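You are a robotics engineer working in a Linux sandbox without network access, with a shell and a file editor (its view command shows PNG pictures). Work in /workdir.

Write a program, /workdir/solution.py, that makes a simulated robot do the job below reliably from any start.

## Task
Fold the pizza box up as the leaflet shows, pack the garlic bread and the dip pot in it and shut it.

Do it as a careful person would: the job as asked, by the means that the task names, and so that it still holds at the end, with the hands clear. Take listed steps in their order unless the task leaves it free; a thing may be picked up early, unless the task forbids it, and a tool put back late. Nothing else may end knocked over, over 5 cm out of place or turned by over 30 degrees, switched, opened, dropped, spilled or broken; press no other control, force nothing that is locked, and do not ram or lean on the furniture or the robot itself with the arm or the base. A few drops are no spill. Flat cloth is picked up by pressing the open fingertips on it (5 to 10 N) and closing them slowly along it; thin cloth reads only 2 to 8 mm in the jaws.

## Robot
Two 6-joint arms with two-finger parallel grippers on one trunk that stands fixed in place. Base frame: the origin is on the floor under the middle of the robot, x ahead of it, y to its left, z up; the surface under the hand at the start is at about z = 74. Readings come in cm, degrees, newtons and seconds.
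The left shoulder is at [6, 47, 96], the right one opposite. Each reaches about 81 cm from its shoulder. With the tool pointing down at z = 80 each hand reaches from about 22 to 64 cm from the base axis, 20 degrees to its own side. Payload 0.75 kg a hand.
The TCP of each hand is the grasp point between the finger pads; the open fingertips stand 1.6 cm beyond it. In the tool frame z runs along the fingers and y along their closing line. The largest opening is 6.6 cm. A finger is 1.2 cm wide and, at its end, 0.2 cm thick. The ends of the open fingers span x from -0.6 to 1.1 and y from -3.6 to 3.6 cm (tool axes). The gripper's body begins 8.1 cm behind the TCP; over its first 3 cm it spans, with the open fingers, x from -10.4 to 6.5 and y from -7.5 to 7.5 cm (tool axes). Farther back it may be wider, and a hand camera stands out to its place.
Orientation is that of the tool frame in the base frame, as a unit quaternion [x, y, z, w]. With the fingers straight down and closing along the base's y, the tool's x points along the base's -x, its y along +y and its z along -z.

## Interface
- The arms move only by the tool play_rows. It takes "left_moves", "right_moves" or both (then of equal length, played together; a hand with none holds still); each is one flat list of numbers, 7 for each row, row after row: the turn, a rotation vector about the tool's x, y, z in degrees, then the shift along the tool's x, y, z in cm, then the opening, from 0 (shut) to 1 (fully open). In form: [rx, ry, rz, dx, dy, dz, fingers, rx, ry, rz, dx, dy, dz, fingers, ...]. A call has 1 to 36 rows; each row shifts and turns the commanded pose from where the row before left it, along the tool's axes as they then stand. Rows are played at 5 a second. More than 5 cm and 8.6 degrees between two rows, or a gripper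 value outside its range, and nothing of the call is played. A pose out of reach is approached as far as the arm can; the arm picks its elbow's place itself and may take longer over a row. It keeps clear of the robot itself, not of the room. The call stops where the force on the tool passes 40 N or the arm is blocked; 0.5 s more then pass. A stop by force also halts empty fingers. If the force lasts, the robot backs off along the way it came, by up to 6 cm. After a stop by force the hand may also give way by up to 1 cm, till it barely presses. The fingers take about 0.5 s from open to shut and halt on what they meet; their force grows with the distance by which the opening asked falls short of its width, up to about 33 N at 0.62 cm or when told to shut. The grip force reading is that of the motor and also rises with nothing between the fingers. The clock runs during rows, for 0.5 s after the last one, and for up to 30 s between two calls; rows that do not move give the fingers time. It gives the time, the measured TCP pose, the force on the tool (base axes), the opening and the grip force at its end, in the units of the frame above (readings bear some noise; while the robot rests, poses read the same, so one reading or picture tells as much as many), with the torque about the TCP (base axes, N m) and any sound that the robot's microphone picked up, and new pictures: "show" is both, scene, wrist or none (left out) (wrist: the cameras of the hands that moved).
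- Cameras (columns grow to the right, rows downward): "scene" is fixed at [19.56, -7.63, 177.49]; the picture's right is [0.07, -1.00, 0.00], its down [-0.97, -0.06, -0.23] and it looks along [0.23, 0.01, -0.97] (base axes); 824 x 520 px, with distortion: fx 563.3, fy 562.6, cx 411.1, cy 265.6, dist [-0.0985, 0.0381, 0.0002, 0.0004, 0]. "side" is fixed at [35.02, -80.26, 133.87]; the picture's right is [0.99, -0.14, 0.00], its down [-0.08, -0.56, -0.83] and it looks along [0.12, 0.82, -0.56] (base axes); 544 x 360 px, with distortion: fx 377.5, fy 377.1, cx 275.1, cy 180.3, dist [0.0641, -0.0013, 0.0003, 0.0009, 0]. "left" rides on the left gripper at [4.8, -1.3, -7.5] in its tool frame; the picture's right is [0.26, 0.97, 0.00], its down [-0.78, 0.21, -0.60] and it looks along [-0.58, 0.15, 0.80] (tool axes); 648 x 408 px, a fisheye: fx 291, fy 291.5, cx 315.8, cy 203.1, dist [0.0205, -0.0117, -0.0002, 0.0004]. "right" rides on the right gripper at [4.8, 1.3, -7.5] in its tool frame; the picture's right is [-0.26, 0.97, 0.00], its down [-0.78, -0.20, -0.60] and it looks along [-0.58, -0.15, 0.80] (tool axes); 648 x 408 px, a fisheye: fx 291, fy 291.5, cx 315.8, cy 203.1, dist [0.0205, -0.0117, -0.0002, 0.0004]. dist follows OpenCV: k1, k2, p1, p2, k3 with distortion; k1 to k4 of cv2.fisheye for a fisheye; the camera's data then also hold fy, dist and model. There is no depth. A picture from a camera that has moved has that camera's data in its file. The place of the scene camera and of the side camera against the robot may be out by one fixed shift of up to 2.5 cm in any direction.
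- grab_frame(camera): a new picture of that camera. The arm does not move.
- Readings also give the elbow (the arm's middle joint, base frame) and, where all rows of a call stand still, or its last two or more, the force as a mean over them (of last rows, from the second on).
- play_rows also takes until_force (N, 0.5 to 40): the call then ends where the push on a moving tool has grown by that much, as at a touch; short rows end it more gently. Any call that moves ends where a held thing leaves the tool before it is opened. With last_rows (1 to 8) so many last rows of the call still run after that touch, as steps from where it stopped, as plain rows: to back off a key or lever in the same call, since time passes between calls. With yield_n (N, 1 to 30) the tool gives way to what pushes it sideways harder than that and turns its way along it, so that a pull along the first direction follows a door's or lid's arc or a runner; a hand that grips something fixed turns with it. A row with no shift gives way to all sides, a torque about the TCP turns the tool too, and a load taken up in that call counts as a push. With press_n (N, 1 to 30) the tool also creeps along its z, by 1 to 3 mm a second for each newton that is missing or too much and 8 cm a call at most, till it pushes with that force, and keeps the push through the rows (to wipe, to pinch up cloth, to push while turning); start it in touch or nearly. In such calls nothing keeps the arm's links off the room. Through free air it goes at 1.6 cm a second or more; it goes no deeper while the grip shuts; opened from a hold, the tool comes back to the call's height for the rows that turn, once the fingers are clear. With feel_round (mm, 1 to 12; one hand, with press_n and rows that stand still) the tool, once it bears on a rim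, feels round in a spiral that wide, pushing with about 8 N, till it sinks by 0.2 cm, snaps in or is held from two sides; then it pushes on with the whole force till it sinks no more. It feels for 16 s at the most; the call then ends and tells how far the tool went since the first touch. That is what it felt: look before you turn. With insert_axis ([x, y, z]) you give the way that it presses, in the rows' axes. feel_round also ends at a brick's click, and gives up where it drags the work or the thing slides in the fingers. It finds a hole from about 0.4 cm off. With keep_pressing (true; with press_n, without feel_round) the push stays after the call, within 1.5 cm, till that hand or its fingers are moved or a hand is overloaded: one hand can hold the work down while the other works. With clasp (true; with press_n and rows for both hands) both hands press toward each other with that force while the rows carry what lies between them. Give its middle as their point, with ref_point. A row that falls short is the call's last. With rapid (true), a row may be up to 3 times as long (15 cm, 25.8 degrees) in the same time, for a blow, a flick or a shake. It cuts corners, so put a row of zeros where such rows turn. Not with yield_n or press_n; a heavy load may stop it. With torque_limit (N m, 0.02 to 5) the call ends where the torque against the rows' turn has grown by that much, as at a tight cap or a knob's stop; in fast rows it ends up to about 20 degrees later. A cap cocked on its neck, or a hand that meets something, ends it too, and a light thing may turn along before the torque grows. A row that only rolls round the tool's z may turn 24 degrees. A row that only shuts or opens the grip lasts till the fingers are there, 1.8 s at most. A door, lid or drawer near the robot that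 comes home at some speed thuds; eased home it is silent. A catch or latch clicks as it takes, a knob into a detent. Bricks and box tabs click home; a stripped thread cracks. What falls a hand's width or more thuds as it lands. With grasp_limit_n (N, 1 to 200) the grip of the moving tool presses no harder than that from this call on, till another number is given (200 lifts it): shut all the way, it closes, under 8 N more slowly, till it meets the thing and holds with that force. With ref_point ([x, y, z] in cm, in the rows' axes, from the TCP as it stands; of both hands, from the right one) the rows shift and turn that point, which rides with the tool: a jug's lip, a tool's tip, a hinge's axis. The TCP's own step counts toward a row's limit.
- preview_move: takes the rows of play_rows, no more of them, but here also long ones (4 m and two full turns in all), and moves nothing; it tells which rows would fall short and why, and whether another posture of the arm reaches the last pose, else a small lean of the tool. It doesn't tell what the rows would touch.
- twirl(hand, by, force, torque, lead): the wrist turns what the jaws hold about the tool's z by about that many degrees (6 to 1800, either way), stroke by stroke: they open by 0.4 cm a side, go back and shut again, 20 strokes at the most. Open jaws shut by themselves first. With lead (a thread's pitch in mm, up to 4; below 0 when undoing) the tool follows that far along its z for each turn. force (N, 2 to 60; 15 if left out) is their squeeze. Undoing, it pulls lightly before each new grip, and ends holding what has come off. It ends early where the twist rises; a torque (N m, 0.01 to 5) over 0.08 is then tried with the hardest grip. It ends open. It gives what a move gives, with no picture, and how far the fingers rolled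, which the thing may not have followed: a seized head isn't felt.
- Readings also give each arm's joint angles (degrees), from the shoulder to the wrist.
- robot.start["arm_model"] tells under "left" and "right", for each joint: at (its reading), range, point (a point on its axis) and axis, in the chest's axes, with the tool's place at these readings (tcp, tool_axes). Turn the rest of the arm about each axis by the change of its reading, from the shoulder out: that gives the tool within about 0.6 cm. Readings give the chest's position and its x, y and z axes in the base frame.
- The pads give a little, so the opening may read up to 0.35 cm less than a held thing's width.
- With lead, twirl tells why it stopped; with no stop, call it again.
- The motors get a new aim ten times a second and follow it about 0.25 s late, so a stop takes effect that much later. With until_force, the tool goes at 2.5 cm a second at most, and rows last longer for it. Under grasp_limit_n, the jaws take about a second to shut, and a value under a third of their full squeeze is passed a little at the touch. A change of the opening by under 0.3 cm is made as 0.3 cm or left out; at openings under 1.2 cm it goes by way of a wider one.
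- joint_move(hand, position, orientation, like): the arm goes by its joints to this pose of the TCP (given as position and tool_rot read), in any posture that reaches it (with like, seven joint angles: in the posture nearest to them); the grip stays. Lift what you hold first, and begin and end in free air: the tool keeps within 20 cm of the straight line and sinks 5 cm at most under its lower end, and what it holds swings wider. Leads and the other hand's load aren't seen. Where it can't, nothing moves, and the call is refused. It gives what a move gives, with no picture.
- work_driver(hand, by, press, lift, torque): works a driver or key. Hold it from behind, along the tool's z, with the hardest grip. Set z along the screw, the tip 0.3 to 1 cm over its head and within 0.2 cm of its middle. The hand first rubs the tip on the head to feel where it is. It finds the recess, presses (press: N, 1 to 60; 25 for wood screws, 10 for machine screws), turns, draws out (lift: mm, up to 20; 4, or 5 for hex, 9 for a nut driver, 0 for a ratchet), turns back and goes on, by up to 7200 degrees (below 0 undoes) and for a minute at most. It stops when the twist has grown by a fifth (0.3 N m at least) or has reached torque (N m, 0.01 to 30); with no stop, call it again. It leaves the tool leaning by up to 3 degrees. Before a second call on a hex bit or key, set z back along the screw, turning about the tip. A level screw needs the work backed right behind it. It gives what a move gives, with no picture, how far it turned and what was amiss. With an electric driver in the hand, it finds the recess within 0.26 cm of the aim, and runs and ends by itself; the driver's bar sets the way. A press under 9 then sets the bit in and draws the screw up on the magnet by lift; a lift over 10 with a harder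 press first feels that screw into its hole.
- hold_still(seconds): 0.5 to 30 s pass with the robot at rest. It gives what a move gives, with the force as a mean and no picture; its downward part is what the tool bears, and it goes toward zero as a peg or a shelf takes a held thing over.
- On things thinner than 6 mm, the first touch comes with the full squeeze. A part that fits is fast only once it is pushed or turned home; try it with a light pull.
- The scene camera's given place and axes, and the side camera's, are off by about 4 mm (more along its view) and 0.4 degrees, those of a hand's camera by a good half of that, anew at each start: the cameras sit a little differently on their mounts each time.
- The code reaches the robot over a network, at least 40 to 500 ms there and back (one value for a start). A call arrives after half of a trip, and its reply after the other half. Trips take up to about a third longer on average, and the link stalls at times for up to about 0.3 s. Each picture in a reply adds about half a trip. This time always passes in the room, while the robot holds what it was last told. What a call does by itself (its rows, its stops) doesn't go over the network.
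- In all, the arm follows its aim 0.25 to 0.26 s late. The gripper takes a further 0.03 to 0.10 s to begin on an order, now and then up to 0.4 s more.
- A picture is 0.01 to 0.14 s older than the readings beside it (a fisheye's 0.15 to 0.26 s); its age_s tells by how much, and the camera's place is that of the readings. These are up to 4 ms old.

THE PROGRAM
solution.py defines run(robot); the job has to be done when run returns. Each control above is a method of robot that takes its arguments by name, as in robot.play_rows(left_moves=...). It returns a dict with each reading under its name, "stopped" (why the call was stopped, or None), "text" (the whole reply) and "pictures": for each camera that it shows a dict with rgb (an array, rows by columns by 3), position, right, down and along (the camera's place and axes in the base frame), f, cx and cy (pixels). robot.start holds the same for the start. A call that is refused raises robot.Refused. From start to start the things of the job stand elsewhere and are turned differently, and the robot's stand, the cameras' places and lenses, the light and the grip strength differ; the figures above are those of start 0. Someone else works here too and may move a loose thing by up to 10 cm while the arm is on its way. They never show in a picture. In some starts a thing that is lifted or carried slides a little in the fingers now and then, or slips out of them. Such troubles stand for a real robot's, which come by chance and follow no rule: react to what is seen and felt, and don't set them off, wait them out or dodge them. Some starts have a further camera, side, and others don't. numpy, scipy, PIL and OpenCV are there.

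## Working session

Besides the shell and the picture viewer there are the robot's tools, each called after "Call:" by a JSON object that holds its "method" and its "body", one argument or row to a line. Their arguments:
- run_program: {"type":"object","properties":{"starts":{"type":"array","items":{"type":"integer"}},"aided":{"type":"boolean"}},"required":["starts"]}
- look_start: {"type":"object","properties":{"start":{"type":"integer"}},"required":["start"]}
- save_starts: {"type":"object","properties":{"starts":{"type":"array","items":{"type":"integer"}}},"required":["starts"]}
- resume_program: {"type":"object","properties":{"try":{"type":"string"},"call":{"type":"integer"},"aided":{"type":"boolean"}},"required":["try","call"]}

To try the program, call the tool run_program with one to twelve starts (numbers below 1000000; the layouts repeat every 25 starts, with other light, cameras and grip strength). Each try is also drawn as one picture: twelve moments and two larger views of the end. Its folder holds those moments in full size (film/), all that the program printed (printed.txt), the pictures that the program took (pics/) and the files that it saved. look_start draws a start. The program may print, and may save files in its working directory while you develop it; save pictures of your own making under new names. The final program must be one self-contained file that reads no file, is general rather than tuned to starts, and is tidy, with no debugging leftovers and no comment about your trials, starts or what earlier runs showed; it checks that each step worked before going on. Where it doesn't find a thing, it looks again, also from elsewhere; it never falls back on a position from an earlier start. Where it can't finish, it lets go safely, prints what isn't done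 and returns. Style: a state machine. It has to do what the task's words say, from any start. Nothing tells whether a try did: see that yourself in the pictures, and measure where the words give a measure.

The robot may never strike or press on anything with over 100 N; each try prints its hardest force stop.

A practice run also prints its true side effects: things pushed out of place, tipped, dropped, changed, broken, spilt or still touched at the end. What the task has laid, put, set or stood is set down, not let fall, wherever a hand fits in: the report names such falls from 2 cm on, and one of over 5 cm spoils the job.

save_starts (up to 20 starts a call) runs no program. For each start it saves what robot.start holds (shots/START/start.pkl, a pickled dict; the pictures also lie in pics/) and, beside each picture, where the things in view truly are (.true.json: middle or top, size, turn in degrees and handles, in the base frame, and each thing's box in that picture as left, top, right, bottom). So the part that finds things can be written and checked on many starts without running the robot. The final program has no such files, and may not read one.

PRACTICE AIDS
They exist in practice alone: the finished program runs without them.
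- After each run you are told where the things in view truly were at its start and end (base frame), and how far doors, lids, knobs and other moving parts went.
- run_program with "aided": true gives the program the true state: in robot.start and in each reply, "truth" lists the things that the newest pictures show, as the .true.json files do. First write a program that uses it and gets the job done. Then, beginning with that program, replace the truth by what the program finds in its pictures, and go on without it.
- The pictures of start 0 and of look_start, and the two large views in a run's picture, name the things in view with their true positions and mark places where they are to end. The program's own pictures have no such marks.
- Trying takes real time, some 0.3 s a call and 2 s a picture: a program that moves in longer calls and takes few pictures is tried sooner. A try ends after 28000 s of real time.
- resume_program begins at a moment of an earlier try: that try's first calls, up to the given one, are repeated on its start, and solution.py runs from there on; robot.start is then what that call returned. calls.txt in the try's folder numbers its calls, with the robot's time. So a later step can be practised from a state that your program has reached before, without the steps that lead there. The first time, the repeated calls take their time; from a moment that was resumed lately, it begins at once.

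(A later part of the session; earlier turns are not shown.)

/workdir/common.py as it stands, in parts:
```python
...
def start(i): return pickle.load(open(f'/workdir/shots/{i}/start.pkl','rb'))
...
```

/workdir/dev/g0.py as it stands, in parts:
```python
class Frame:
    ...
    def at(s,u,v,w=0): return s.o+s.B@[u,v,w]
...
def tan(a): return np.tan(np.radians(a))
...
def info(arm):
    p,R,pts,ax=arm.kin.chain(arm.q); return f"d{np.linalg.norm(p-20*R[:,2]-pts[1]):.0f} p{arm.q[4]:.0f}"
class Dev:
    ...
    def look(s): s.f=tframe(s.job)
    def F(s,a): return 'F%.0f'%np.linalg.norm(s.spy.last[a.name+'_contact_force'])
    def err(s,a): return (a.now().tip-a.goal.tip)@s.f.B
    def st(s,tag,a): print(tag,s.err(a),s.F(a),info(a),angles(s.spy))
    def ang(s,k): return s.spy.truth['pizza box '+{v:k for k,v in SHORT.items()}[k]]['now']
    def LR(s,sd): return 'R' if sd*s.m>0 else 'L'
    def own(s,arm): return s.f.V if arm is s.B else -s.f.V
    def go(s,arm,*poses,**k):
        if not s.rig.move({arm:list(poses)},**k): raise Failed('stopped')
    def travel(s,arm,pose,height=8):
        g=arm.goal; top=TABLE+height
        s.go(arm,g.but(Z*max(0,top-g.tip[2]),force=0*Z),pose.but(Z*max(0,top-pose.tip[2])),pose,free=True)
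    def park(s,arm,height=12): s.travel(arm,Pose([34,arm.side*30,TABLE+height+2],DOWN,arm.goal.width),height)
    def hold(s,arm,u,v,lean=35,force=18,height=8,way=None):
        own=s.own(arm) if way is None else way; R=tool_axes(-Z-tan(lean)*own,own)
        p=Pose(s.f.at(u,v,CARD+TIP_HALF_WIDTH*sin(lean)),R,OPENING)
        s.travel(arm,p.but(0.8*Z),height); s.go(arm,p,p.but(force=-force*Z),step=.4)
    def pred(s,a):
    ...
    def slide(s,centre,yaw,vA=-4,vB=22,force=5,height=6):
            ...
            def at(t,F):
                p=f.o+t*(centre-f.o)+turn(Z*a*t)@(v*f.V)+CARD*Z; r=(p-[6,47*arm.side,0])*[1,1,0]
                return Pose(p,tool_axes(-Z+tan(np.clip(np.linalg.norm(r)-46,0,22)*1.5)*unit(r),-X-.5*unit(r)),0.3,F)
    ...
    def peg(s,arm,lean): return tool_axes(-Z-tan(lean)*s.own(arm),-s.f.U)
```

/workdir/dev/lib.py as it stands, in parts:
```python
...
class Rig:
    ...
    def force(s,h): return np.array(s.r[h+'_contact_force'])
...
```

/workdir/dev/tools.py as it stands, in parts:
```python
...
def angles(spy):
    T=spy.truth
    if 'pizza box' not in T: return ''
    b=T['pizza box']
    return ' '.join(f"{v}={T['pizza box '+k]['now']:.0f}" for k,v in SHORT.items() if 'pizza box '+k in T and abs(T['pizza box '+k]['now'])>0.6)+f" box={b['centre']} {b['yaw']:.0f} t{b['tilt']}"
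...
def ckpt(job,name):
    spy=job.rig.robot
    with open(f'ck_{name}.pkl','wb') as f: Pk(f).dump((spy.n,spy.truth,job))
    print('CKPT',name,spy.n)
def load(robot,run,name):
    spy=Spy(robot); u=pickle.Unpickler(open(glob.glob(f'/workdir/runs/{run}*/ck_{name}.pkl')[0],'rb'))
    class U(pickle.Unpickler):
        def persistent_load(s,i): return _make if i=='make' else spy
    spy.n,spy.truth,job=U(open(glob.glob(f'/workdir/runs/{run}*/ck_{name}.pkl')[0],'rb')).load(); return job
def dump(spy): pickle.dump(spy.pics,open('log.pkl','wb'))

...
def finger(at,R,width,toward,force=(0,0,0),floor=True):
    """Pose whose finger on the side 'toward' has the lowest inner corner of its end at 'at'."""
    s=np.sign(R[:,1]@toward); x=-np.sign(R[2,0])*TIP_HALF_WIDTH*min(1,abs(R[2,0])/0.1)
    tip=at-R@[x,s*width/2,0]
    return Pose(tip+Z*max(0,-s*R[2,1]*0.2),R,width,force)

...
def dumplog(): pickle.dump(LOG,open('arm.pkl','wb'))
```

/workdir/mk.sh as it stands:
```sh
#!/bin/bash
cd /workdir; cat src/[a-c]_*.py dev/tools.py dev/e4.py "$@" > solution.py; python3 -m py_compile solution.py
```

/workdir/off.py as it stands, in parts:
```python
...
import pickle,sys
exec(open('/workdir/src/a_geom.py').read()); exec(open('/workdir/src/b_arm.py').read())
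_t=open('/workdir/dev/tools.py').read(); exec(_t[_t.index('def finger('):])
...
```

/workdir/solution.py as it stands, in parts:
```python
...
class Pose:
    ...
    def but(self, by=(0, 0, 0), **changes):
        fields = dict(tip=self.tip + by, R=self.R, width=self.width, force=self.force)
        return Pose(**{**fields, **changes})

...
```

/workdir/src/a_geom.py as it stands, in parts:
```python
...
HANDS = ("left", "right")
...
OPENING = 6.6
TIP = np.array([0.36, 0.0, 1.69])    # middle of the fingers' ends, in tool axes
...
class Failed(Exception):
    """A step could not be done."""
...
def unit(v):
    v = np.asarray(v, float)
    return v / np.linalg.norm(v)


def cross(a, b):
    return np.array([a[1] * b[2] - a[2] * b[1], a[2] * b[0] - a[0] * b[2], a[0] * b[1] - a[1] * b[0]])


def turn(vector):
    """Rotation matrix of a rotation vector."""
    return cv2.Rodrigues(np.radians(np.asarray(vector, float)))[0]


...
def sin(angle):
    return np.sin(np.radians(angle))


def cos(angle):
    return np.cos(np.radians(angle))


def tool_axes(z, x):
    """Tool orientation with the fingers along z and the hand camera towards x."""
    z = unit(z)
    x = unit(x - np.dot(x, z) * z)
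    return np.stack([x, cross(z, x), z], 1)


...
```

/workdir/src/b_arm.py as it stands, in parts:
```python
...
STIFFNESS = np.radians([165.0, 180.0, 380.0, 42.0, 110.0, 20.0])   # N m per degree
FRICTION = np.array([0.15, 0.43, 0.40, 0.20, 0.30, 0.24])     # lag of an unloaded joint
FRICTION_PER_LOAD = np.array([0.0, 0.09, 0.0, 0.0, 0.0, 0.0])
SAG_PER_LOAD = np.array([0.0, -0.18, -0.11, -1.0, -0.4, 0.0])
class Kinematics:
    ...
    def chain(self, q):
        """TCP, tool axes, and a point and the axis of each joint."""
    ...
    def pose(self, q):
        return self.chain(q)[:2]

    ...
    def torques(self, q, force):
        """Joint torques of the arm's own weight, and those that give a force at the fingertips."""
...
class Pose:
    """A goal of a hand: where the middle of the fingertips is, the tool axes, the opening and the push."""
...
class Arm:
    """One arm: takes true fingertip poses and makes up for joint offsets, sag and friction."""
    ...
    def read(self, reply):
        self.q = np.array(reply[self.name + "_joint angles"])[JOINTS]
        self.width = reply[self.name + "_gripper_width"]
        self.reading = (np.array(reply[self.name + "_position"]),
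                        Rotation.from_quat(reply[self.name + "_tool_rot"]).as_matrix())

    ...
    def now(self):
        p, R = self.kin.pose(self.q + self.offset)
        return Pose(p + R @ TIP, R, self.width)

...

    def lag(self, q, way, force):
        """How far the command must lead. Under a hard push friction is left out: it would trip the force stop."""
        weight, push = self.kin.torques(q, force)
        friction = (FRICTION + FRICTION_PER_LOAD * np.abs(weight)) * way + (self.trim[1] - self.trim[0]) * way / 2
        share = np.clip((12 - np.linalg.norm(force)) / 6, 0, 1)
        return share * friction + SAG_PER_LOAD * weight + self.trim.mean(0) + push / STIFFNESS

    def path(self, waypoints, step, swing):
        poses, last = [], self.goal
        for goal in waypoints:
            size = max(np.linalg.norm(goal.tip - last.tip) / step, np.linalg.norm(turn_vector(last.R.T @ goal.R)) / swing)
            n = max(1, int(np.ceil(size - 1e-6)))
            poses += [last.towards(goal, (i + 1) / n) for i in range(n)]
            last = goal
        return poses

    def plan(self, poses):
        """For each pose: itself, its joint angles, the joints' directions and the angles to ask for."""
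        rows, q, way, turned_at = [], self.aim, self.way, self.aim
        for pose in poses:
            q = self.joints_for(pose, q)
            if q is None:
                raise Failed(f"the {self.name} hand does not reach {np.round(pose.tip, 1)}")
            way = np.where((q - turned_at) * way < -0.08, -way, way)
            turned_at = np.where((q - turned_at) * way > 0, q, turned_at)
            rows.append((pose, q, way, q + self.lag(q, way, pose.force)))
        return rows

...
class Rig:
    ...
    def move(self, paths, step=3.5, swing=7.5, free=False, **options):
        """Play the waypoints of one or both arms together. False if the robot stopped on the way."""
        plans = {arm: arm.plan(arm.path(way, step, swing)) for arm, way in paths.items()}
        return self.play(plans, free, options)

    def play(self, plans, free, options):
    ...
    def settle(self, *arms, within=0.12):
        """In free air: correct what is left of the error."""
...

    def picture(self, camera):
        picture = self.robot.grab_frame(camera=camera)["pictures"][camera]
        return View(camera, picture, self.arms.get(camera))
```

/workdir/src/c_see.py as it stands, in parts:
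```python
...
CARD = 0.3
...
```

```bash
cd /workdir && cat > dev/g1.py <<'EOF'
class Dev1(Dev):
    def stand(s,arm,u,v,lean,way,x=None,force=20,height=8):
        R=tool_axes(-Z-tan(lean)*unit(way),-s.f.U if x is None else x)
        p=Pose(s.f.at(u,v,CARD+.1),R,0.3)
        s.travel(arm,p.but(0.8*Z),height); s.go(arm,p,p.but(force=-force*Z),p.but(force=-force*Z),p.but(force=-(force-6)*Z),step=.4)
    def rise(s,*arms,h=3):
        s.rig.move({a:[a.goal.but(h*Z,force=0*Z)] for a in arms})
    def lift(s,arm,H,hinge,N,L,push=20,press=8,lean=25,height=8,pull=10,upto=40,counter=.4):
        R=turn(cross(Z,N)*-1)@s.peg(arm,lean); P=lambda r,w,F=0*Z:Pose(hinge+(r+.52)*N+(w+.09)*Z,R,0.3,F)
        s.travel(arm,P(L+.7,.6),height); h=H.goal
        s.go(arm,P(L+.7,0),P(L+.7,0,-2*Z),P(L+.3,0,-Z),P(L,0,-Z),P(L,0,-Z-5*N),P(L,0,-press*Z-8*N),step=.4)
        way=[P(L,0,-press*Z-push*N)]*2
        for a in (0,4,8,12,17,22,28,34,upto):
            rad=cos(a)*N+sin(a)*Z; way.append(P(L*cos(a),L*sin(a),-push*rad*min(1,1.4-a/45)+pull*min(1,a/10)*(cos(a)*Z-sin(a)*N)*min(1,1.4-a/45)))
        hw=[h.but(force=h.force+counter*(-w.force@N)*N) for w in way]
        if not s.rig.move({arm:way,H:hw}): raise Failed('stopped')
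        out=f"{s.err(arm)} {s.F(arm)} {s.F(H)} {angles(s.spy)[:16]}"
        s.rig.move({arm:[P(L+1.5,L*sin(upto)+.3)],H:[h]},step=1.5); return out
    def fold(s,arm,hinge,N,L,lean=27,tilt=0,upto=168,height=5):
        R=turn(cross(Z,N)*tilt)@s.peg(arm,lean); r=L-1.2; al=tan(11-tilt)
        def arc(a):
            t=cos(a)*Z-sin(a)*N
            if a<=90:
                w=max(.25,L*sin(a)-1.2)
                return Pose(hinge+(L*cos(a)+.15*sin(a)+.52+al*(L*sin(a)-w))*N+w*Z,R,.3,4*t*min(1,a/35)-2*N*cos(a))
            return Pose(hinge+r*(cos(a)*N+sin(a)*Z)+.25*Z-.15*t+.52*N,R,.3,4.5*t)
        s.travel(arm,Pose(hinge+(L+1.5)*N+.3*Z,R,.3),height); s.rig.settle(arm,within=.2)
        s.go(arm,*[arc(a) for a in np.arange(15,91,7.5)],step=1); s.st('at90',arm)
        s.go(arm,*[arc(a) for a in np.linspace(98,upto,9)],step=1); s.st('flat',arm)
        s.go(arm,*[arc(a).but(force=0*Z) for a in np.linspace(upto-10,95,7)],arc(90).but(1.5*N+.5*Z,force=0*Z),step=1.2); s.st('free',arm)
    def side(s,sd,**k):
        P_,H_=(s.B,s.A) if sd<0 else (s.A,s.B); s.look(); N=sd*s.f.U; sv=-sd; vh=1.5 if sd<0 else 3.5; hd=58 if sd<0 else 40
        s.stand(H_,sd*1,vh,27,s.own(H_)*cos(hd)-N*sin(hd)); key=s.LR(sd)+'s'
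        for it in range(4):
            s.look(); o=s.lift(P_,H_,s.f.at(sd*9.17,vh+sv),sd*s.f.U,4.87,height=8 if it==0 else 2,**k); print('lift',o,'->',angles(s.spy))
            if s.ang(key)>5: break
        else: raise Failed('no lift')
        s.look(); s.fold(P_,s.f.at(sd*9.17,7*sv),sd*s.f.U,4.87,tilt=0 if sd<0 else 15)
        s.rise(P_,H_,h=7); s.park(P_); s.park(H_)
EOF
cat > dev/x8.py <<'EOF'
def run(robot):
    job=load(robot,'033','station'); d=Dev1(job); A,B=d.A,d.B; spy=d.spy
    try:
        d.slide([38.5,-8],-22,force=10); d.st('slid',B); d.park(A); d.park(B); ckpt(job,'station')
        d.side(1); ckpt(job,'far'); d.side(-1); ckpt(job,'sides')
    except Failed as e: print('FAILED',e)
    dumplog()
EOF
./mk.sh dev/g0.py dev/g1.py dev/x8.py
```

```text
(no output)
```

Call:
{"method": "resume_program", "body": {
  "try": "033_start1",
  "call": 21,
  "aided": true
}}

```text
start 1: the program ran to its end; ended at 68 s after 22 calls; force stops 0; side effects: pizza box is still touched; picture: runs/039_start1/film.png
truly, at the start (base frame, cm): pizza box middle [38.6, -1.4, 74.1], turned 7.0 degrees; garlic bread middle [56.6, 39.3, 75.2], turned 115.0 degrees; pizza box inside top [38.5, -1.2, 74.3], turned 7.0 degrees; dip pot middle [41.4, -38.5, 75.1], turned 73.0 degrees; pizza box back wall middle [37.0, 10.6, 74.1], turned to -0.0 degrees (shut 90.0, open 0.0); pizza box left back ear middle [25.5, 9.0, 74.1], turned to 0.0 degrees (shut 90.0, open 0.0); pizza box lid middle [35.5, 22.1, 74.1], turned to 0.0 degrees (shut 90.0, open 0.0); pizza box left lid wing middle [24.9, 21.1, 74.1], turned to 0.0 degrees (shut 90.0, open 0.0); pizza box right back ear middle [48.5, 12.1, 74.1], turned to 0.0 degrees (shut 90.0, open 0.0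); pizza box left side middle [27.0, -2.9, 74.1], turned to 0.0 degrees (shut 90.0, open 0.0); pizza box left front ear middle [28.7, -15.1, 74.1], turned to -0.0 degrees (shut 90.0, open 0.0); pizza box right lid wing middle [46.0, 23.8, 74.1], turned to 0.0 degrees (shut 90.0, open 0.0); pizza box front wall middle [40.1, -13.4, 74.1], turned to -0.0 degrees (shut 90.0, open 0.0); pizza box wall top middle [40.5, -16.2, 74.1], turned to -0.0 degrees (shut 90.0, open 0.0); pizza box inner wall middle [40.9, -18.9, 74.1], turned to 0.0 degrees (shut 90.0, open 0.0); pizza box right side middle [50.1, 0.1, 74.1], turned to 0.0 degrees (shut 90.0, open 0.0)
truly, at the end (base frame, cm): pizza box middle [32.5, -3.9, 74.1], turned -24.0 degrees; garlic bread middle [56.6, 39.3, 75.2], turned 115.0 degrees; pizza box inside top [32.6, -3.7, 74.3], turned -24.0 degrees; dip pot middle [41.4, -38.5, 75.1], turned 73.0 degrees; pizza box right side middle [43.2, -8.5, 74.2], turned to 0.3 degrees (shut 90.0, open 0.0); pizza box right back ear middle [48.0, 2.5, 74.2], turned to 0.0 degrees (shut 90.0, open 0.0); pizza box back wall middle [37.4, 7.2, 74.1], turned to 0.0 degrees (shut 90.0, open 0.0); pizza box right front ear middle [38.3, -19.7, 74.2], turned to 0.0 degrees (shut 90.0, open 0.0); pizza box front wall middle [27.7, -15.0, 74.2], turned to 0.1 degrees (shut 90.0, open 0.0); pizza box wall top middle [26.6, -17.5, 74.2], turned to -0.0 degrees (shut 90.0, open 0.0); pizza box left side middle [21.9, 0.8, 74.2], turned to 0.0 degrees (shut 90.0, open 0.0); pizza box right lid wing middle [51.9, 13.9, 74.2], turned to 0.0 degrees (shut 90.0, open 0.0); pizza box left back ear middle [26.7, 11.8, 74.2], turned to 0.1 degrees (shut 90.0, open 0.0); pizza box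 lid middle [42.0, 17.9, 74.2], turned to -0.0 degrees (shut 90.0, open 0.0); pizza box inner wall middle [25.5, -20.0, 74.2], turned to -0.0 degrees (shut 90.0, open 0.0); leaflet middle [73.7, -5.4, 87.3], turned -82.0 degrees
truly, parts that move: pizza box back wall turns from 90 (shut) to 0 (open) degrees: -0 at the start, -0 to -0 on the way, 0 at the end; pizza box left back ear turns from 90 (shut) to 0 (open) degrees: 0 at the start, 0 to 0.1 on the way, 0.1 at the end; pizza box lid turns from 90 (shut) to 0 (open) degrees: 0 at the start, 0 to 0 on the way, -0 at the end; pizza box left lid wing turns from 90 (shut) to 0 (open) degrees: 0 at the start, 0 to 0.1 on the way, 0.1 at the end; pizza box right back ear turns from 90 (shut) to 0 (open) degrees: 0 at the start, 0 to 0 on the way, 0 at the end; pizza box left side turns from 90 (shut) to 0 (open) degrees: 0 at the start, 0 to 0 on the way, 0 at the end; pizza box left front ear turns from 90 (shut) to 0 (open) degrees: -0 at the start, -0 to -0 on the way, 0 at the end; pizza box right lid wing turns from 90 (shut) to 0 (open) degrees: 0 at the start, 0 to 0 on the way, 0 at the end
slid [ 0.07 -0.19  0.02] F9 d50 p44  box=[39.3, -7.7, 74.1] -18 t0
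CKPT station 25
lift [-2.53  0.46 -2.27] F23 F22  box=[37.6, -6.9 ->  box=[37.6, -6.9, 74.1] -19 t0
lift [-2.56  0.3  -2.18] F23 F17  box=[35.8, -6.0 ->  box=[35.8, -6.0, 74.1] -20 t0
lift [-2.55  0.05 -2.27] F22 F18  box=[34.1, -5.0 ->  box=[34.1, -5.0, 74.1] -21 t0
lift [-2.21 -0.22 -2.4 ] F24 F19  box=[32.5, -3.9 ->  box=[32.5, -3.9, 74.1] -24 t0
FAILED no lift
```

```bash
cd /workdir && cat > dev/al.py <<'EOF'
import sys; sys.path.insert(0,'/workdir')
import os; os.chdir('/workdir')
from off import *
import glob
np.set_printoptions(precision=2,suppress=True,linewidth=200)
d=sorted(glob.glob('/workdir/runs/*'))[-1]; L=pickle.load(open(d+'/arm.pkl','rb'))
S1=pickle.load(open(f"/workdir/shots/{int(d.split('start')[1])}/start.pkl",'rb')); AR={n:Arm(n,S1) for n in HANDS}
for l in L:
    if int(sys.argv[1])<=l['n']<=int(sys.argv[2]):
        k=AR[l['name']].kin; t=lambda q:(lambda p,R:p+R@TIP)(*k.pose(q))
        print(l['n'],l['name'][0],t(l['q']),'err',t(l['q'])-t(l['aim']),'cmd',t(l['sent'])-t(l['aim']),'ask',l['ask'].round(0),'F',l['F'].round(0),'lag',(l['sent']-l['q']).round(1))
EOF
python3 dev/al.py 26 35
```

```text
26 l [41.17 -5.2  75.13] err [-0.12 -0.19  0.27] cmd [-0.06 -0.46  0.59] ask [0. 0. 0.] F [ 2. -3.  6.] lag [-0.1 -0.1 -0.1  1.1 -0.3 -1.1]
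27 l [41.01 -5.1  74.03] err [-0.26 -0.09 -0.04] cmd [-0.41  0.73 -1.63] ask [  0.   0. -14.] F [-2.  2. 18.] lag [-0.4  1.3  0.3  0.1  0.2 -0.6]
28 r [ 54.52 -10.24  74.44] err [-0.29 -0.21 -0.47] cmd [0.39 0.31 0.49] ask [0. 0. 0.] F [-18. -12.   6.] lag [ 0.  -0.4 -0.8  0.5 -0.6 -0.7]
29 r [ 54.15 -10.04  74.3 ] err [-0.   -0.21  0.  ] cmd [-1.42  0.86 -0.59] ask [-8.  2. -8.] F [ -7. -11.   8.] lag [ 1.4  0.6 -0.2  0.3  1.1 -0.5]
30 r [50.77 -8.23 75.18] err [-2.27  1.24 -2.26] cmd [-1.57  1.67  0.54] ask [-11.   3.  -3.] F [18. 12. -9.] lag [-0.  -3.   0.5  0.  -0.3  0.1]
30 l [41.34 -5.   74.07] err [0.07 0.01 0.01] cmd [ 0.42  0.88 -1.2 ] ask [  4.  -1. -14.] F [-11.  11.  16.] lag [-0.7  1.   0.1 -0.4  0.1 -0.1]
31 r [ 55.53 -10.37  77.81] err [-0.01 -0.11  0.05] cmd [ 0.66 -0.12  0.78] ask [0. 0. 0.] F [-20. -12.   2.] lag [-0.3 -0.4 -0.5  0.3 -0.4 -0.5]
31 l [41.35 -4.96 74.04] err [ 0.07  0.04 -0.03] cmd [-0.41  0.73 -1.63] ask [  0.   0. -14.] F [-9. 12. 16.] lag [-0.1  1.2  0.5  0.2  0.2 -0.4]
32 r [53.33 -9.47 74.99] err [0.25 0.04 0.1 ] cmd [0.57 0.43 0.8 ] ask [0. 0. 0.] F [8. 4. 2.] lag [ 0.2 -0.4 -0.5  0.  -0.2  0.1]
33 r [52.49 -9.3  74.41] err [ 0.06 -0.01  0.12] cmd [-1.47  0.84 -0.58] ask [-8.  3. -8.] F [-4. -9.  8.] lag [ 1.3  0.5  0.4  0.4  0.8 -0.5]
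34 r [49.   -7.79 75.25] err [-2.33  1.13 -2.17] cmd [-1.63  1.62  0.51] ask [-11.   4.  -3.] F [18. 12. -9.] lag [-0.  -2.6 -0.1 -0.   0.2 -0.1]
34 l [41.61 -4.89 74.1 ] err [0.33 0.11 0.04] cmd [ 0.41  0.86 -1.2 ] ask [  4.  -1. -14.] F [-1. -2. 16.] lag [-0.4  1.   0.1 -0.2  0.3 -0.2]
35 r [ 53.64 -10.04  77.64] err [-0.17 -0.28 -0.1 ] cmd [ 0.65 -0.09  0.74] ask [0. 0. 0.] F [-20. -12.   3.] lag [-0.2 -0.  -1.4 -0.5  0.1  0. ]
35 l [41.61 -4.89 74.1 ] err [0.33 0.11 0.04] cmd [-0.41  0.73 -1.63] ask [  0.   0. -14.] F [ 1. -0. 16.] lag [ 0.1  1.3  0.3  0.2  0.7 -0.5]
```

View /workdir/runs/039_start1/film.png

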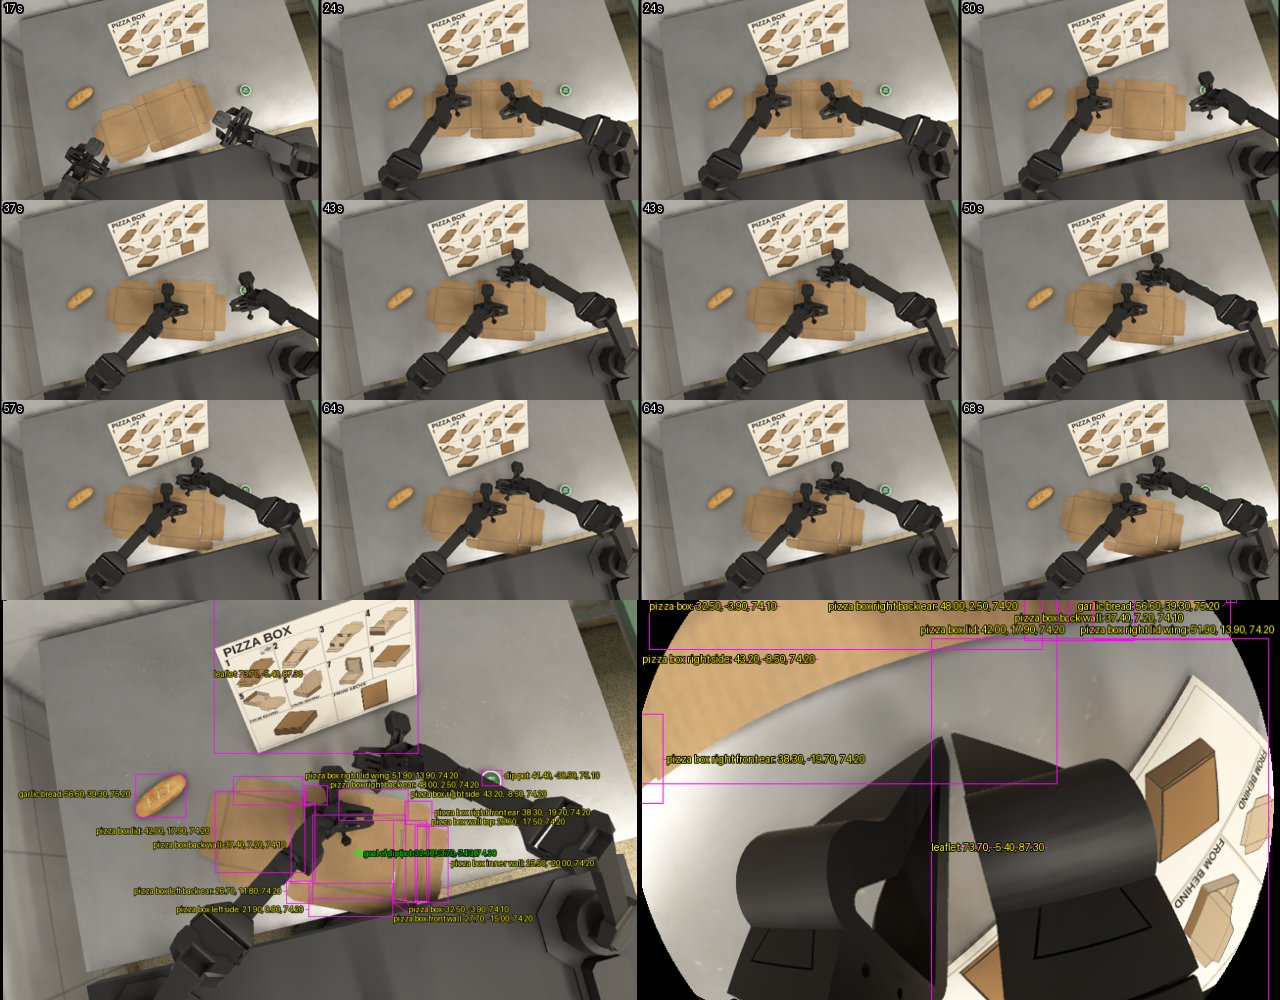

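```bash
cd /workdir && python3 - <<'EOF'
p='src/b_arm.py'; s=open(p).read()
a=s.index('    def lag(self'); b=s.index('    def path(self')
s=s[:a]+'''    def lag(self, q, way, force):
        """How far the command must lead the joints."""
        weight, push = self.kin.torques(q, force)
        friction = (FRICTION + FRICTION_PER_LOAD * np.abs(weight)) * way + (self.trim[1] - self.trim[0]) * way / 2
        return friction + SAG_PER_LOAD * weight + self.trim.mean(0) + push / STIFFNESS

    def strained(self, q, force):
        """Joint angles with the little that a push moves them on."""
        return q + 0.25 * self.kin.torques(q, force)[1] / STIFFNESS

'''+s[b:]
s=s.replace('''        rows, q, way, turned_at = [], self.aim, self.way, self.aim
''','''        rows, q, way, turned_at = [], self.aim, self.way, self.strained(self.aim, self.goal.force)
''').replace('''            way = np.where((q - turned_at) * way < -0.08, -way, way)
            turned_at = np.where((q - turned_at) * way > 0, q, turned_at)
''','''            at = self.strained(q, pose.force)
            way = np.where((at - turned_at) * way < -0.08, -way, way)
            turned_at = np.where((at - turned_at) * way > 0, at, turned_at)
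''')
open(p,'w').write(s)
p='dev/g1.py'; s=open(p).read()
s=s.replace("force=20,height=8","force=16,height=8").replace("s.go(arm,p,p.but(force=-force*Z),p.but(force=-force*Z),p.but(force=-(force-6)*Z),step=.4)","s.go(arm,p,p.but(force=-force*Z),step=.4)")
s=s.replace("push=20,press=8,lean=25,height=8,pull=10","push=12,press=4,lean=25,height=8,pull=8")
s=s.replace("P(L,0,-Z-5*N),P(L,0,-press*Z-8*N),step=.4)","P(L,0,-Z-4*N),P(L,0,-press*Z-6*N),step=.4)")
open(p,'w').write(s)
EOF
cat > dev/x8.py <<'EOF'
def run(robot):
    job=load(robot,'039','station'); d=Dev1(job); A,B=d.A,d.B; spy=d.spy
    try:
        d.side(1); ckpt(job,'far'); d.side(-1); ckpt(job,'sides')
    except Failed as e: print('FAILED',e)
    dumplog()
EOF
./mk.sh dev/g0.py dev/g1.py dev/x8.py
```

```text
(no output)
```

Call:
{"method": "resume_program", "body": {
  "try": "039_start1",
  "call": 25,
  "aided": true
}}

```text
start 1: the program ran to its end; ended at 100 s after 32 calls; force stops 1, the hardest at 40 N; side effects: pizza box is still touched; pizza box left side is still touched; picture: runs/040_start1/film.png
truly, at the start (base frame, cm): pizza box middle [38.6, -1.4, 74.1], turned 7.0 degrees; garlic bread middle [56.6, 39.3, 75.2], turned 115.0 degrees; pizza box inside top [38.5, -1.2, 74.3], turned 7.0 degrees; dip pot middle [41.4, -38.5, 75.1], turned 73.0 degrees; pizza box back wall middle [37.0, 10.6, 74.1], turned to -0.0 degrees (shut 90.0, open 0.0); pizza box left back ear middle [25.5, 9.0, 74.1], turned to 0.0 degrees (shut 90.0, open 0.0); pizza box lid middle [35.5, 22.1, 74.1], turned to 0.0 degrees (shut 90.0, open 0.0); pizza box left lid wing middle [24.9, 21.1, 74.1], turned to 0.0 degrees (shut 90.0, open 0.0); pizza box right back ear middle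 [48.5, 12.1, 74.1], turned to 0.0 degrees (shut 90.0, open 0.0); pizza box left side middle [27.0, -2.9, 74.1], turned to 0.0 degrees (shut 90.0, open 0.0); pizza box left front ear middle [28.7, -15.1, 74.1], turned to -0.0 degrees (shut 90.0, open 0.0); pizza box right lid wing middle [46.0, 23.8, 74.1], turned to 0.0 degrees (shut 90.0, open 0.0); pizza box front wall middle [40.1, -13.4, 74.1], turned to -0.0 degrees (shut 90.0, open 0.0); pizza box wall top middle [40.5, -16.2, 74.1], turned to -0.0 degrees (shut 90.0, open 0.0); pizza box inner wall middle [40.9, -18.9, 74.1], turned to 0.0 degrees (shut 90.0, open 0.0); pizza box right side middle [50.1, 0.1, 74.1], turned to 0.0 degrees (shut 90.0, open 0.0)
truly, at the end (base frame, cm): pizza box middle [39.7, -7.3, 74.1], turned -19.0 degrees; garlic bread middle [56.6, 39.3, 75.2], turned 115.0 degrees; pizza box inside top [39.7, -7.1, 74.3], turned -19.0 degrees; dip pot middle [41.4, -38.5, 75.1], turned 73.0 degrees; pizza box left back ear middle [36.1, 6.4, 76.4], turned to -22.6 degrees (shut 90.0, open 0.0); pizza box left side middle [32.9, -5.0, 75.6], turned to 144.5 degrees (shut 90.0, open 0.0); pizza box back wall middle [43.5, 4.2, 74.2], turned to 0.1 degrees (shut 90.0, open 0.0); pizza box right side middle [49.0, -10.4, 76.5], turned to 73.9 degrees (shut 90.0, open 0.0); pizza box front wall middle [35.8, -18.8, 74.2], turned to 0.1 degrees (shut 90.0, open 0.0); pizza box left front ear middle [28.4, -16.2, 76.5], turned to -22.6 degrees (shut 90.0, open 0.0); pizza box right back ear middle [53.1, 0.9, 76.4], turned to -6.1 degrees (shut 90.0, open 0.0); pizza box wall top middle [34.9, -21.4, 74.2], turned to -0.0 degrees (shut 90.0, open 0.0); pizza box right front ear middle [45.4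, -22.1, 76.4], turned to -6.1 degrees (shut 90.0, open 0.0); pizza box left lid wing middle [37.2, 18.9, 74.2], turned to 0.1 degrees (shut 90.0, open 0.0); pizza box lid middle [47.2, 15.2, 74.2], turned to -0.2 degrees (shut 90.0, open 0.0); pizza box inner wall middle [34.1, -24.0, 74.2], turned to -0.0 degrees (shut 90.0, open 0.0)
truly, parts that move: pizza box back wall turns from 90 (shut) to 0 (open) degrees: -0 at the start, -0 to 0.1 on the way, 0.1 at the end; pizza box left back ear turns from 90 (shut) to 0 (open) degrees: 0 at the start, -22.6 to 0 on the way, -22.6 at the end; pizza box lid turns from 90 (shut) to 0 (open) degrees: 0 at the start, -0.2 to 0 on the way, -0.2 at the end; pizza box left lid wing turns from 90 (shut) to 0 (open) degrees: 0 at the start, 0 to 0.1 on the way, 0.1 at the end; pizza box right back ear turns from 90 (shut) to 0 (open) degrees: 0 at the start, -17.2 to 0 on the way, -6.1 at the end; pizza box left side turns from 90 (shut) to 0 (open) degrees: 0 at the start, 0 to 144.5 on the way, 144.5 at the end; pizza box left front ear turns from 90 (shut) to 0 (open) degrees: -0 at the start, -22.6 to -0 on the way, -22.6 at the end; pizza box right lid wing turns from 90 (shut) to 0 (open) degrees: 0 at the start, 0 to 0 on the way, 0 at the end
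lift [-0.47  0.08 -0.29] F20 F31 Rs=11 box=[39.3, -> Rs=11 box=[39.3, -7.7, 74.1] -18 t0
at90 [0.31 0.03 0.45] F21 d47 p50 Rs=87 box=[39.4, -7.8, 74.1] -18 t0
flat [1.04 0.03 0.99] F22 d44 p44 Rs=143 Rfe=-17 Rbe=-17 box=[39.4, -7.8, 74.1] -18 t0
free [-0.02 -0.27 -0.18] F18 d48 p53 Rs=74 Rfe=-6 Rbe=-6 box=[39.4, -7.8, 74.1] -18 t0
CKPT far 39
lift [1.39 0.42 0.59] F9 F31 Ls=3 Rs=74 Rfe=- -> Ls=3 Rs=74 Rfe=-6 Rbe=-6 box=[39.3, -7.1, 74.1] -18 t0
lift [1.39 0.41 0.53] F10 F30 Ls=5 Rs=74 Rfe=- -> Ls=5 Rs=74 Rfe=-6 Rbe=-6 box=[39.5, -7.1, 74.1] -18 t0
lift [0.36 0.02 0.35] F12 F29 Ls=49 Rs=74 Rfe= -> Ls=20 Rs=74 Rfe=-6 Rbe=-6 box=[39.5, -7.2, 74.1] -18 t0
at90 [ 0.07 -0.24  0.2 ] F20 d46 p42 Ls=96 Rs=74 Rfe=-6 Rbe=-6 box=[39.6, -7.2, 74.1] -18 t0
   TEXT 57 stops so far: 1, the hardest at 40 N
   TEXT 57 stopped in row 9 (left hand): the force on the tool passed its limit at 40 N (the readings are from after the stop); the commanded pose is now the measured one
stopped: stopped in row 9 (left hand): the force on the tool passed its limit at 40 N (the readings are from after the stop); the commanded pose is now the measured one
FAILED stopped
```

```bash
cd /workdir
python3 - <<'EOF'
p='dev/g1.py'; s=open(p).read()
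s=s.replace("upto=168,height=5","upto=140,height=5").replace("np.linspace(98,upto,9)","np.linspace(98,upto,6)").replace("np.linspace(upto-10,95,7)","np.linspace(upto-10,95,4)")
s=s.replace("arc(90).but(1.5*N+.5*Z,force=0*Z)","arc(90).but(2.5*N+.5*Z,force=0*Z)")
s+='''    def ear(s,arm,sd,e,upto=155,r=4.0,w=3.0,lean=22):
        s.look(); f=s.f; N=sd*f.U; E=e*f.V; hinge=f.at(sd*9.17,e*9.32,w); R=s.peg(arm,lean)
        def arc(a,F=2):
            d=cos(a)*E-sin(a)*N; t=-sin(a)*E-cos(a)*N
            return Pose(hinge+r*d-.7*t,R,.3,F*t)
        s.travel(arm,arc(0,0).but(2.3*N),7)
        s.go(arm,*[arc(a) for a in np.linspace(0,90,7)],step=1.3); s.st('ear90',arm)
        s.go(arm,*[arc(a) for a in np.linspace(105,upto,4)],step=1.3); s.st('ear',arm)
        s.go(arm,*[arc(a,0) for a in np.linspace(upto-15,60,5)],step=2)
'''
open(p,'w').write(s)
EOF
cat > dev/x8.py <<'EOF'
def run(robot):
    job=load(robot,'040','far'); d=Dev1(job); A,B=d.A,d.B; spy=d.spy
    try:
        d.side(-1,push=14); ckpt(job,'sides')
        d.look(); d.slide([37.5,-3],2,force=10,height=8); d.st('slid',A); d.park(A); d.look()
        d.stand(B,0,3,25,d.f.V+.5*d.f.U); ckpt(job,'s2')
        d.ear(A,1,-1); d.ear(A,-1,-1); d.park(B); d.look(); d.stand(A,0,-3,25,-d.f.V+.5*d.f.U)
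        d.ear(B,1,1); d.ear(B,-1,1); d.park(B); d.park(A); d.st('ears',A); ckpt(job,'ears')
    except Failed as e: print('FAILED',e)
    dumplog()
EOF
./mk.sh dev/g0.py dev/g1.py dev/x8.py
```

```text
(no output)
```

Call:
{"method": "resume_program", "body": {
  "try": "040_start1",
  "call": 39,
  "aided": true
}}

```text
start 1: the program ran to its end; ended at 144 s after 38 calls; force stops 1, the hardest at 40 N; side effects: pizza box is still touched; picture: runs/041_start1/film.png
truly, at the start (base frame, cm): pizza box middle [38.6, -1.4, 74.1], turned 7.0 degrees; garlic bread middle [56.6, 39.3, 75.2], turned 115.0 degrees; pizza box inside top [38.5, -1.2, 74.3], turned 7.0 degrees; dip pot middle [41.4, -38.5, 75.1], turned 73.0 degrees; pizza box back wall middle [37.0, 10.6, 74.1], turned to -0.0 degrees (shut 90.0, open 0.0); pizza box left back ear middle [25.5, 9.0, 74.1], turned to 0.0 degrees (shut 90.0, open 0.0); pizza box lid middle [35.5, 22.1, 74.1], turned to 0.0 degrees (shut 90.0, open 0.0); pizza box left lid wing middle [24.9, 21.1, 74.1], turned to 0.0 degrees (shut 90.0, open 0.0); pizza box right back ear middle [48.5, 12.1, 74.1], turned to 0.0 degrees (shut 90.0, open 0.0); pizza box left side middle [27.0, -2.9, 74.1], turned to 0.0 degrees (shut 90.0, open 0.0); pizza box left front ear middle [28.7, -15.1, 74.1], turned to -0.0 degrees (shut 90.0, open 0.0); pizza box right lid wing middle [46.0, 23.8, 74.1], turned to 0.0 degrees (shut 90.0, open 0.0); pizza box front wall middle [40.1, -13.4, 74.1], turned to -0.0 degrees (shut 90.0, open 0.0); pizza box wall top middle [40.5, -16.2, 74.1], turned to -0.0 degrees (shut 90.0, open 0.0); pizza box inner wall middle [40.9, -18.9, 74.1], turned to 0.0 degrees (shut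 90.0, open 0.0); pizza box right side middle [50.1, 0.1, 74.1], turned to 0.0 degrees (shut 90.0, open 0.0)
truly, at the end (base frame, cm): pizza box middle [38.3, -3.1, 74.1], turned -10.0 degrees; garlic bread middle [56.6, 39.3, 75.2], turned 115.0 degrees; pizza box inside top [38.3, -2.9, 74.3], turned -10.0 degrees; dip pot middle [41.4, -38.5, 75.1], turned 73.0 degrees; pizza box front wall middle [36.2, -15.1, 74.2], turned to 0.0 degrees (shut 90.0, open 0.0); pizza box right front ear middle [43.9, -14.3, 77.5], turned to 75.1 degrees (shut 90.0, open 0.0); pizza box left front ear middle [29.0, -11.9, 77.5], turned to 72.4 degrees (shut 90.0, open 0.0); pizza box right side middle [48.2, -4.8, 76.4], turned to 68.6 degrees (shut 90.0, open 0.0); pizza box wall top middle [35.8, -17.8, 74.2], turned to 0.0 degrees (shut 90.0, open 0.0); pizza box left side middle [28.2, -1.4, 76.4], turned to 65.4 degrees (shut 90.0, open 0.0); pizza box inner wall middle [35.3, -20.5, 74.2], turned to -0.0 degrees (shut 90.0, open 0.0); pizza box back wall middle [40.3, 8.9, 74.2], turned to 0.0 degrees (shut 90.0, open 0.0); pizza box left lid wing middle [31.8, 22.4, 74.2], turned to 0.1 degrees (shut 90.0, open 0.0); pizza box lid flap middle [44.1, 31.3, 74.2], turned to 0.0 degrees (shut 90.0, open 0.0); pizza box lid middle [42.2, 20.3, 74.2], turned to -0.0 degrees (shut 90.0, open 0.0); pizza box right back ear middle [50.5, 7.1, 76.3], turned to -6.1 degrees (shut 90.0, open 0.0)
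truly, parts that move: pizza box back wall turns from 90 (shut) to 0 (open) degrees: -0 at the start, -0 to -0 on the way, 0 at the end; pizza box left back ear turns from 90 (shut) to 0 (open) degrees: 0 at the start, -4.7 to 0 on the way, -0.7 at the end; pizza box lid turns from 90 (shut) to 0 (open) degrees: 0 at the start, 0 to 0 on the way, -0 at the end; pizza box left lid wing turns from 90 (shut) to 0 (open) degrees: 0 at the start, 0 to 0.1 on the way, 0.1 at the end; pizza box right back ear turns from 90 (shut) to 0 (open) degrees: 0 at the start, -17.2 to 0 on the way, -6.1 at the end; pizza box left side turns from 90 (shut) to 0 (open) degrees: 0 at the start, 0 to 137.4 on the way, 65.4 at the end; pizza box left front ear turns from 90 (shut) to 0 (open) degrees: -0 at the start, -4.7 to 144.2 on the way, 72.4 at the end; pizza box right lid wing turns from 90 (shut) to 0 (open) degrees: 0 at the start, 0 to 0 on the way, 0 at the end
lift [1.54 0.57 0.57] F8 F31 Rs=74 Rfe=-6 Rbe -> Rs=74 Rfe=-6 Rbe=-6 box=[39.4, -7.1, 74.1] -18 t0
lift [1.45 0.42 0.67] F7 F30 Ls=4 Rs=74 Rfe=- -> Ls=4 Rs=74 Rfe=-6 Rbe=-6 box=[39.4, -7.1, 74.1] -18 t0
lift [ 0.42 -0.06  0.34] F12 F29 Ls=51 Rs=74 Rfe= -> Ls=22 Rs=74 Rfe=-6 Rbe=-6 box=[39.5, -7.2, 74.1] -18 t0
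at90 [-0.06 -0.17  0.13] F19 d46 p42 Ls=95 Rs=74 Rfe=-6 Rbe=-6 box=[39.5, -7.2, 74.1] -18 t0
flat [-0.27 -0.21 -0.02] F26 d49 p46 Ls=137 Rs=74 Lfe=-5 Rfe=-6 Lbe=-5 Rbe=-6 box=[39.5, -7.2, 74.1] -18 t0
free [ 0.12 -0.02  0.11] F19 d44 p39 Ls=70 Rs=74 Lfe=-1 Rfe=-6 Lbe=-1 Rbe=-6 box=[39.5, -7.2, 74.1] -18 t0
CKPT sides 60
slid [-0.05  0.17  0.32] F10 d49 p48 Ls=69 Rs=74 Lfe=-1 Rfe=-6 Lbe=-1 Rbe=-6 box=[38.4, -3.6, 74.2] -9 t0
CKPT s2 65
ear90 [0.03 0.22 0.14] F17 d43 p34 Ls=69 Rs=88 Lfe=-1 Rfe=91 Lbe=-1 Rbe=-6 box=[38.5, -3.7, 74.1] -9 t0
ear [ 0.23 -0.23  0.16] F18 d47 p38 Ls=69 Rs=71 Lfe=-1 Rfe=148 Lbe=-1 Rbe=-6 box=[38.5, -3.7, 74.1] -9 t0
ear90 [-0.04  0.03  0.14] F15 d36 p23 Ls=83 Rs=69 Lfe=88 Rfe=75 Lbe=-1 Rbe=-6 box=[38.5, -3.8, 74.1] -9 t0
ear [-0.12 -0.15  0.01] F16 d39 p24 Ls=66 Rs=69 Lfe=144 Rfe=75 Lbe=-1 Rbe=-6 box=[38.5, -3.8, 74.1] -9 t0
   TEXT 77 stops so far: 1, the hardest at 40 N
   TEXT 77 stopped in row 4 (right hand): the force on the tool passed its limit at 40 N (the readings are from after the stop); the commanded pose is now the measured one
stopped: stopped in row 4 (right hand): the force on the tool passed its limit at 40 N (the readings are from after the stop); the commanded pose is now the measured one
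FAILED stopped
```

```bash
cd /workdir && python3 dev/al.py 73 78; ls runs/041_start1/film
```

```text
73 r [ 31.11 -14.46  77.16] err [0.2  0.   0.01] cmd [0.71 0.19 1.34] ask [0. 0. 0.] F [ 9. 11. -7.] lag [-0.2 -2.   0.4  0.2 -0.3 -0.1]
74 l [34.02 30.17 87.8 ] err [-0.03 -0.13 -0.1 ] cmd [ 0.28 -0.03  1.01] ask [0. 0. 0.] F [ 12. -10.  -2.] lag [-0.4 -2.1  0.2 -0.1 -0.2 -0.3]
75 r [37.41 -6.8  75.25] err [-0.44 -0.64 -0.26] cmd [ 0.43 -0.17  0.25] ask [0. 0. 0.] F [-13. -11.   6.] lag [-0.4  0.2 -1.3  0.5 -0.  -0.4]
76 r [37.61 -6.64 74.79] err [-0.25 -0.47  0.09] cmd [-0.7  -1.55 -2.79] ask [  0.   0. -16.] F [-15. -16.  32.] lag [-0.2  3.2 -0.2 -1.1 -0.6 -0.5]
77 l [34.9  29.26 87.34] err [0. 0. 0.] cmd [0. 0. 0.] ask [0. 0. 0.] F [12. -7. -5.] lag [0. 0. 0. 0. 0. 0.]
00_30s.png
01_43s.png
02_49s.png
03_61s.png
04_74s.png
05_81s.png
06_92s.png
07_98s.png
08_110s.png
09_122s.png
10_130s.png
11_144s.png
```

```bash
cd /workdir && python3 - <<'EOF'
p='src/b_arm.py'; s=open(p).read()
s=s.replace('''    def picture(self, camera):''','''    def press(self, arm, force):
        """Push from where the tool touches. Friction is only partly made up for: it counts toward the force stop."""
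        way = 0.6 * np.sign(arm.kin.torques(arm.q, force)[1])
        goal = arm.now().but(force=force, width=arm.goal.width)
        rows = [(goal, arm.q, np.sign(way), arm.q + arm.lag(arm.q, way * k, force * k)) for k in (0.6, 1.0)]
        return self.play({arm: rows}, False, {})

    def picture(self, camera):''')
open(p,'w').write(s)
p='dev/g1.py'; s=open(p).read()
s=s.replace("force=16,height=8","force=11,height=8").replace("s.go(arm,p,p.but(force=-force*Z),step=.4)","s.go(arm,p,p.but(force=-3*Z),step=.4); s.rig.press(arm,-force*Z); print('stand',s.F(arm),info(arm))")
s=s.replace("s.own(H_)*cos(hd)-N*sin(hd))","s.own(H_)*cos(hd)-N*sin(hd),force=18)")
s=s.replace("""        hw=[h.but(force=h.force+counter*(-w.force@N)*N) for w in way]
        if not s.rig.move({arm:way,H:hw}): raise Failed('stopped')
""","""        s.go(arm,*way)
""").replace("s.rig.move({arm:[P(L+1.5,L*sin(upto)+.3)],H:[h]},step=1.5)","s.go(arm,P(L+1.5,L*sin(upto)+.3),step=1.5)")
s+='''    def chain(s,arm,hinge,N,L,upto=42,push=7,pull=4,height=8):
        own=s.own(arm); R=tool_axes(-Z-tan(9)*N,s.f.U*-1); P=lambda r,w,F=0*Z:finger(hinge+r*N+w*Z,R,OPENING,N,F)
        s.travel(arm,P(L+.8,.6),height)
        s.go(arm,P(L+.8,0),P(L+.8,0,-2*Z),P(L+.4,0,-Z),P(L,0,-Z),P(L,0,-Z-4*N),P(L,0,-3*Z-push*N),step=.4)
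        way=[]
        for a in np.r_[0,3,6,10:upto+1:4]:
            rad=cos(a)*N+sin(a)*Z; way.append(P(L*cos(a),L*sin(a),(-push*rad+pull*min(1,a/10)*(cos(a)*Z-sin(a)*N))*min(1,1.4-a/45)))
        s.go(arm,*way); s.st('chain',arm); s.go(arm,P(L+1.5,L*sin(upto)+.3),step=1.5)
'''
open(p,'w').write(s)
EOF
cat > dev/x8.py <<'EOF'
def run(robot):
    job=load(robot,'041','s2'); d=Dev1(job); A,B=d.A,d.B; spy=d.spy
    try:
        d.ear(A,1,-1,165); d.ear(A,-1,-1,165,lean=12); d.park(B); d.look(); d.stand(A,0,-3,25,-d.f.V+.5*d.f.U)
        d.ear(B,1,1,165); d.ear(B,-1,1,165); d.park(B); d.park(A); d.st('ears',A); ckpt(job,'ears')
        d.look(); d.stand(B,0,3,25,d.f.V+.5*d.f.U,force=14); d.look()
        for i in range(3):
            d.chain(A,d.f.at(0,-9.65),-d.f.V,10.32,height=8 if i==0 else 2); d.st('rel',A); d.look()
            if d.ang('fw')>5: break
        ckpt(job,'chain'); spy.grab_frame(camera='scene'); spy.grab_frame(camera='right'); spy.grab_frame(camera='left')
    except Failed as e: print('FAILED',e)
    dumplog(); dump(spy)
EOF
./mk.sh dev/g0.py dev/g1.py dev/x8.py
```

```text
(no output)
```

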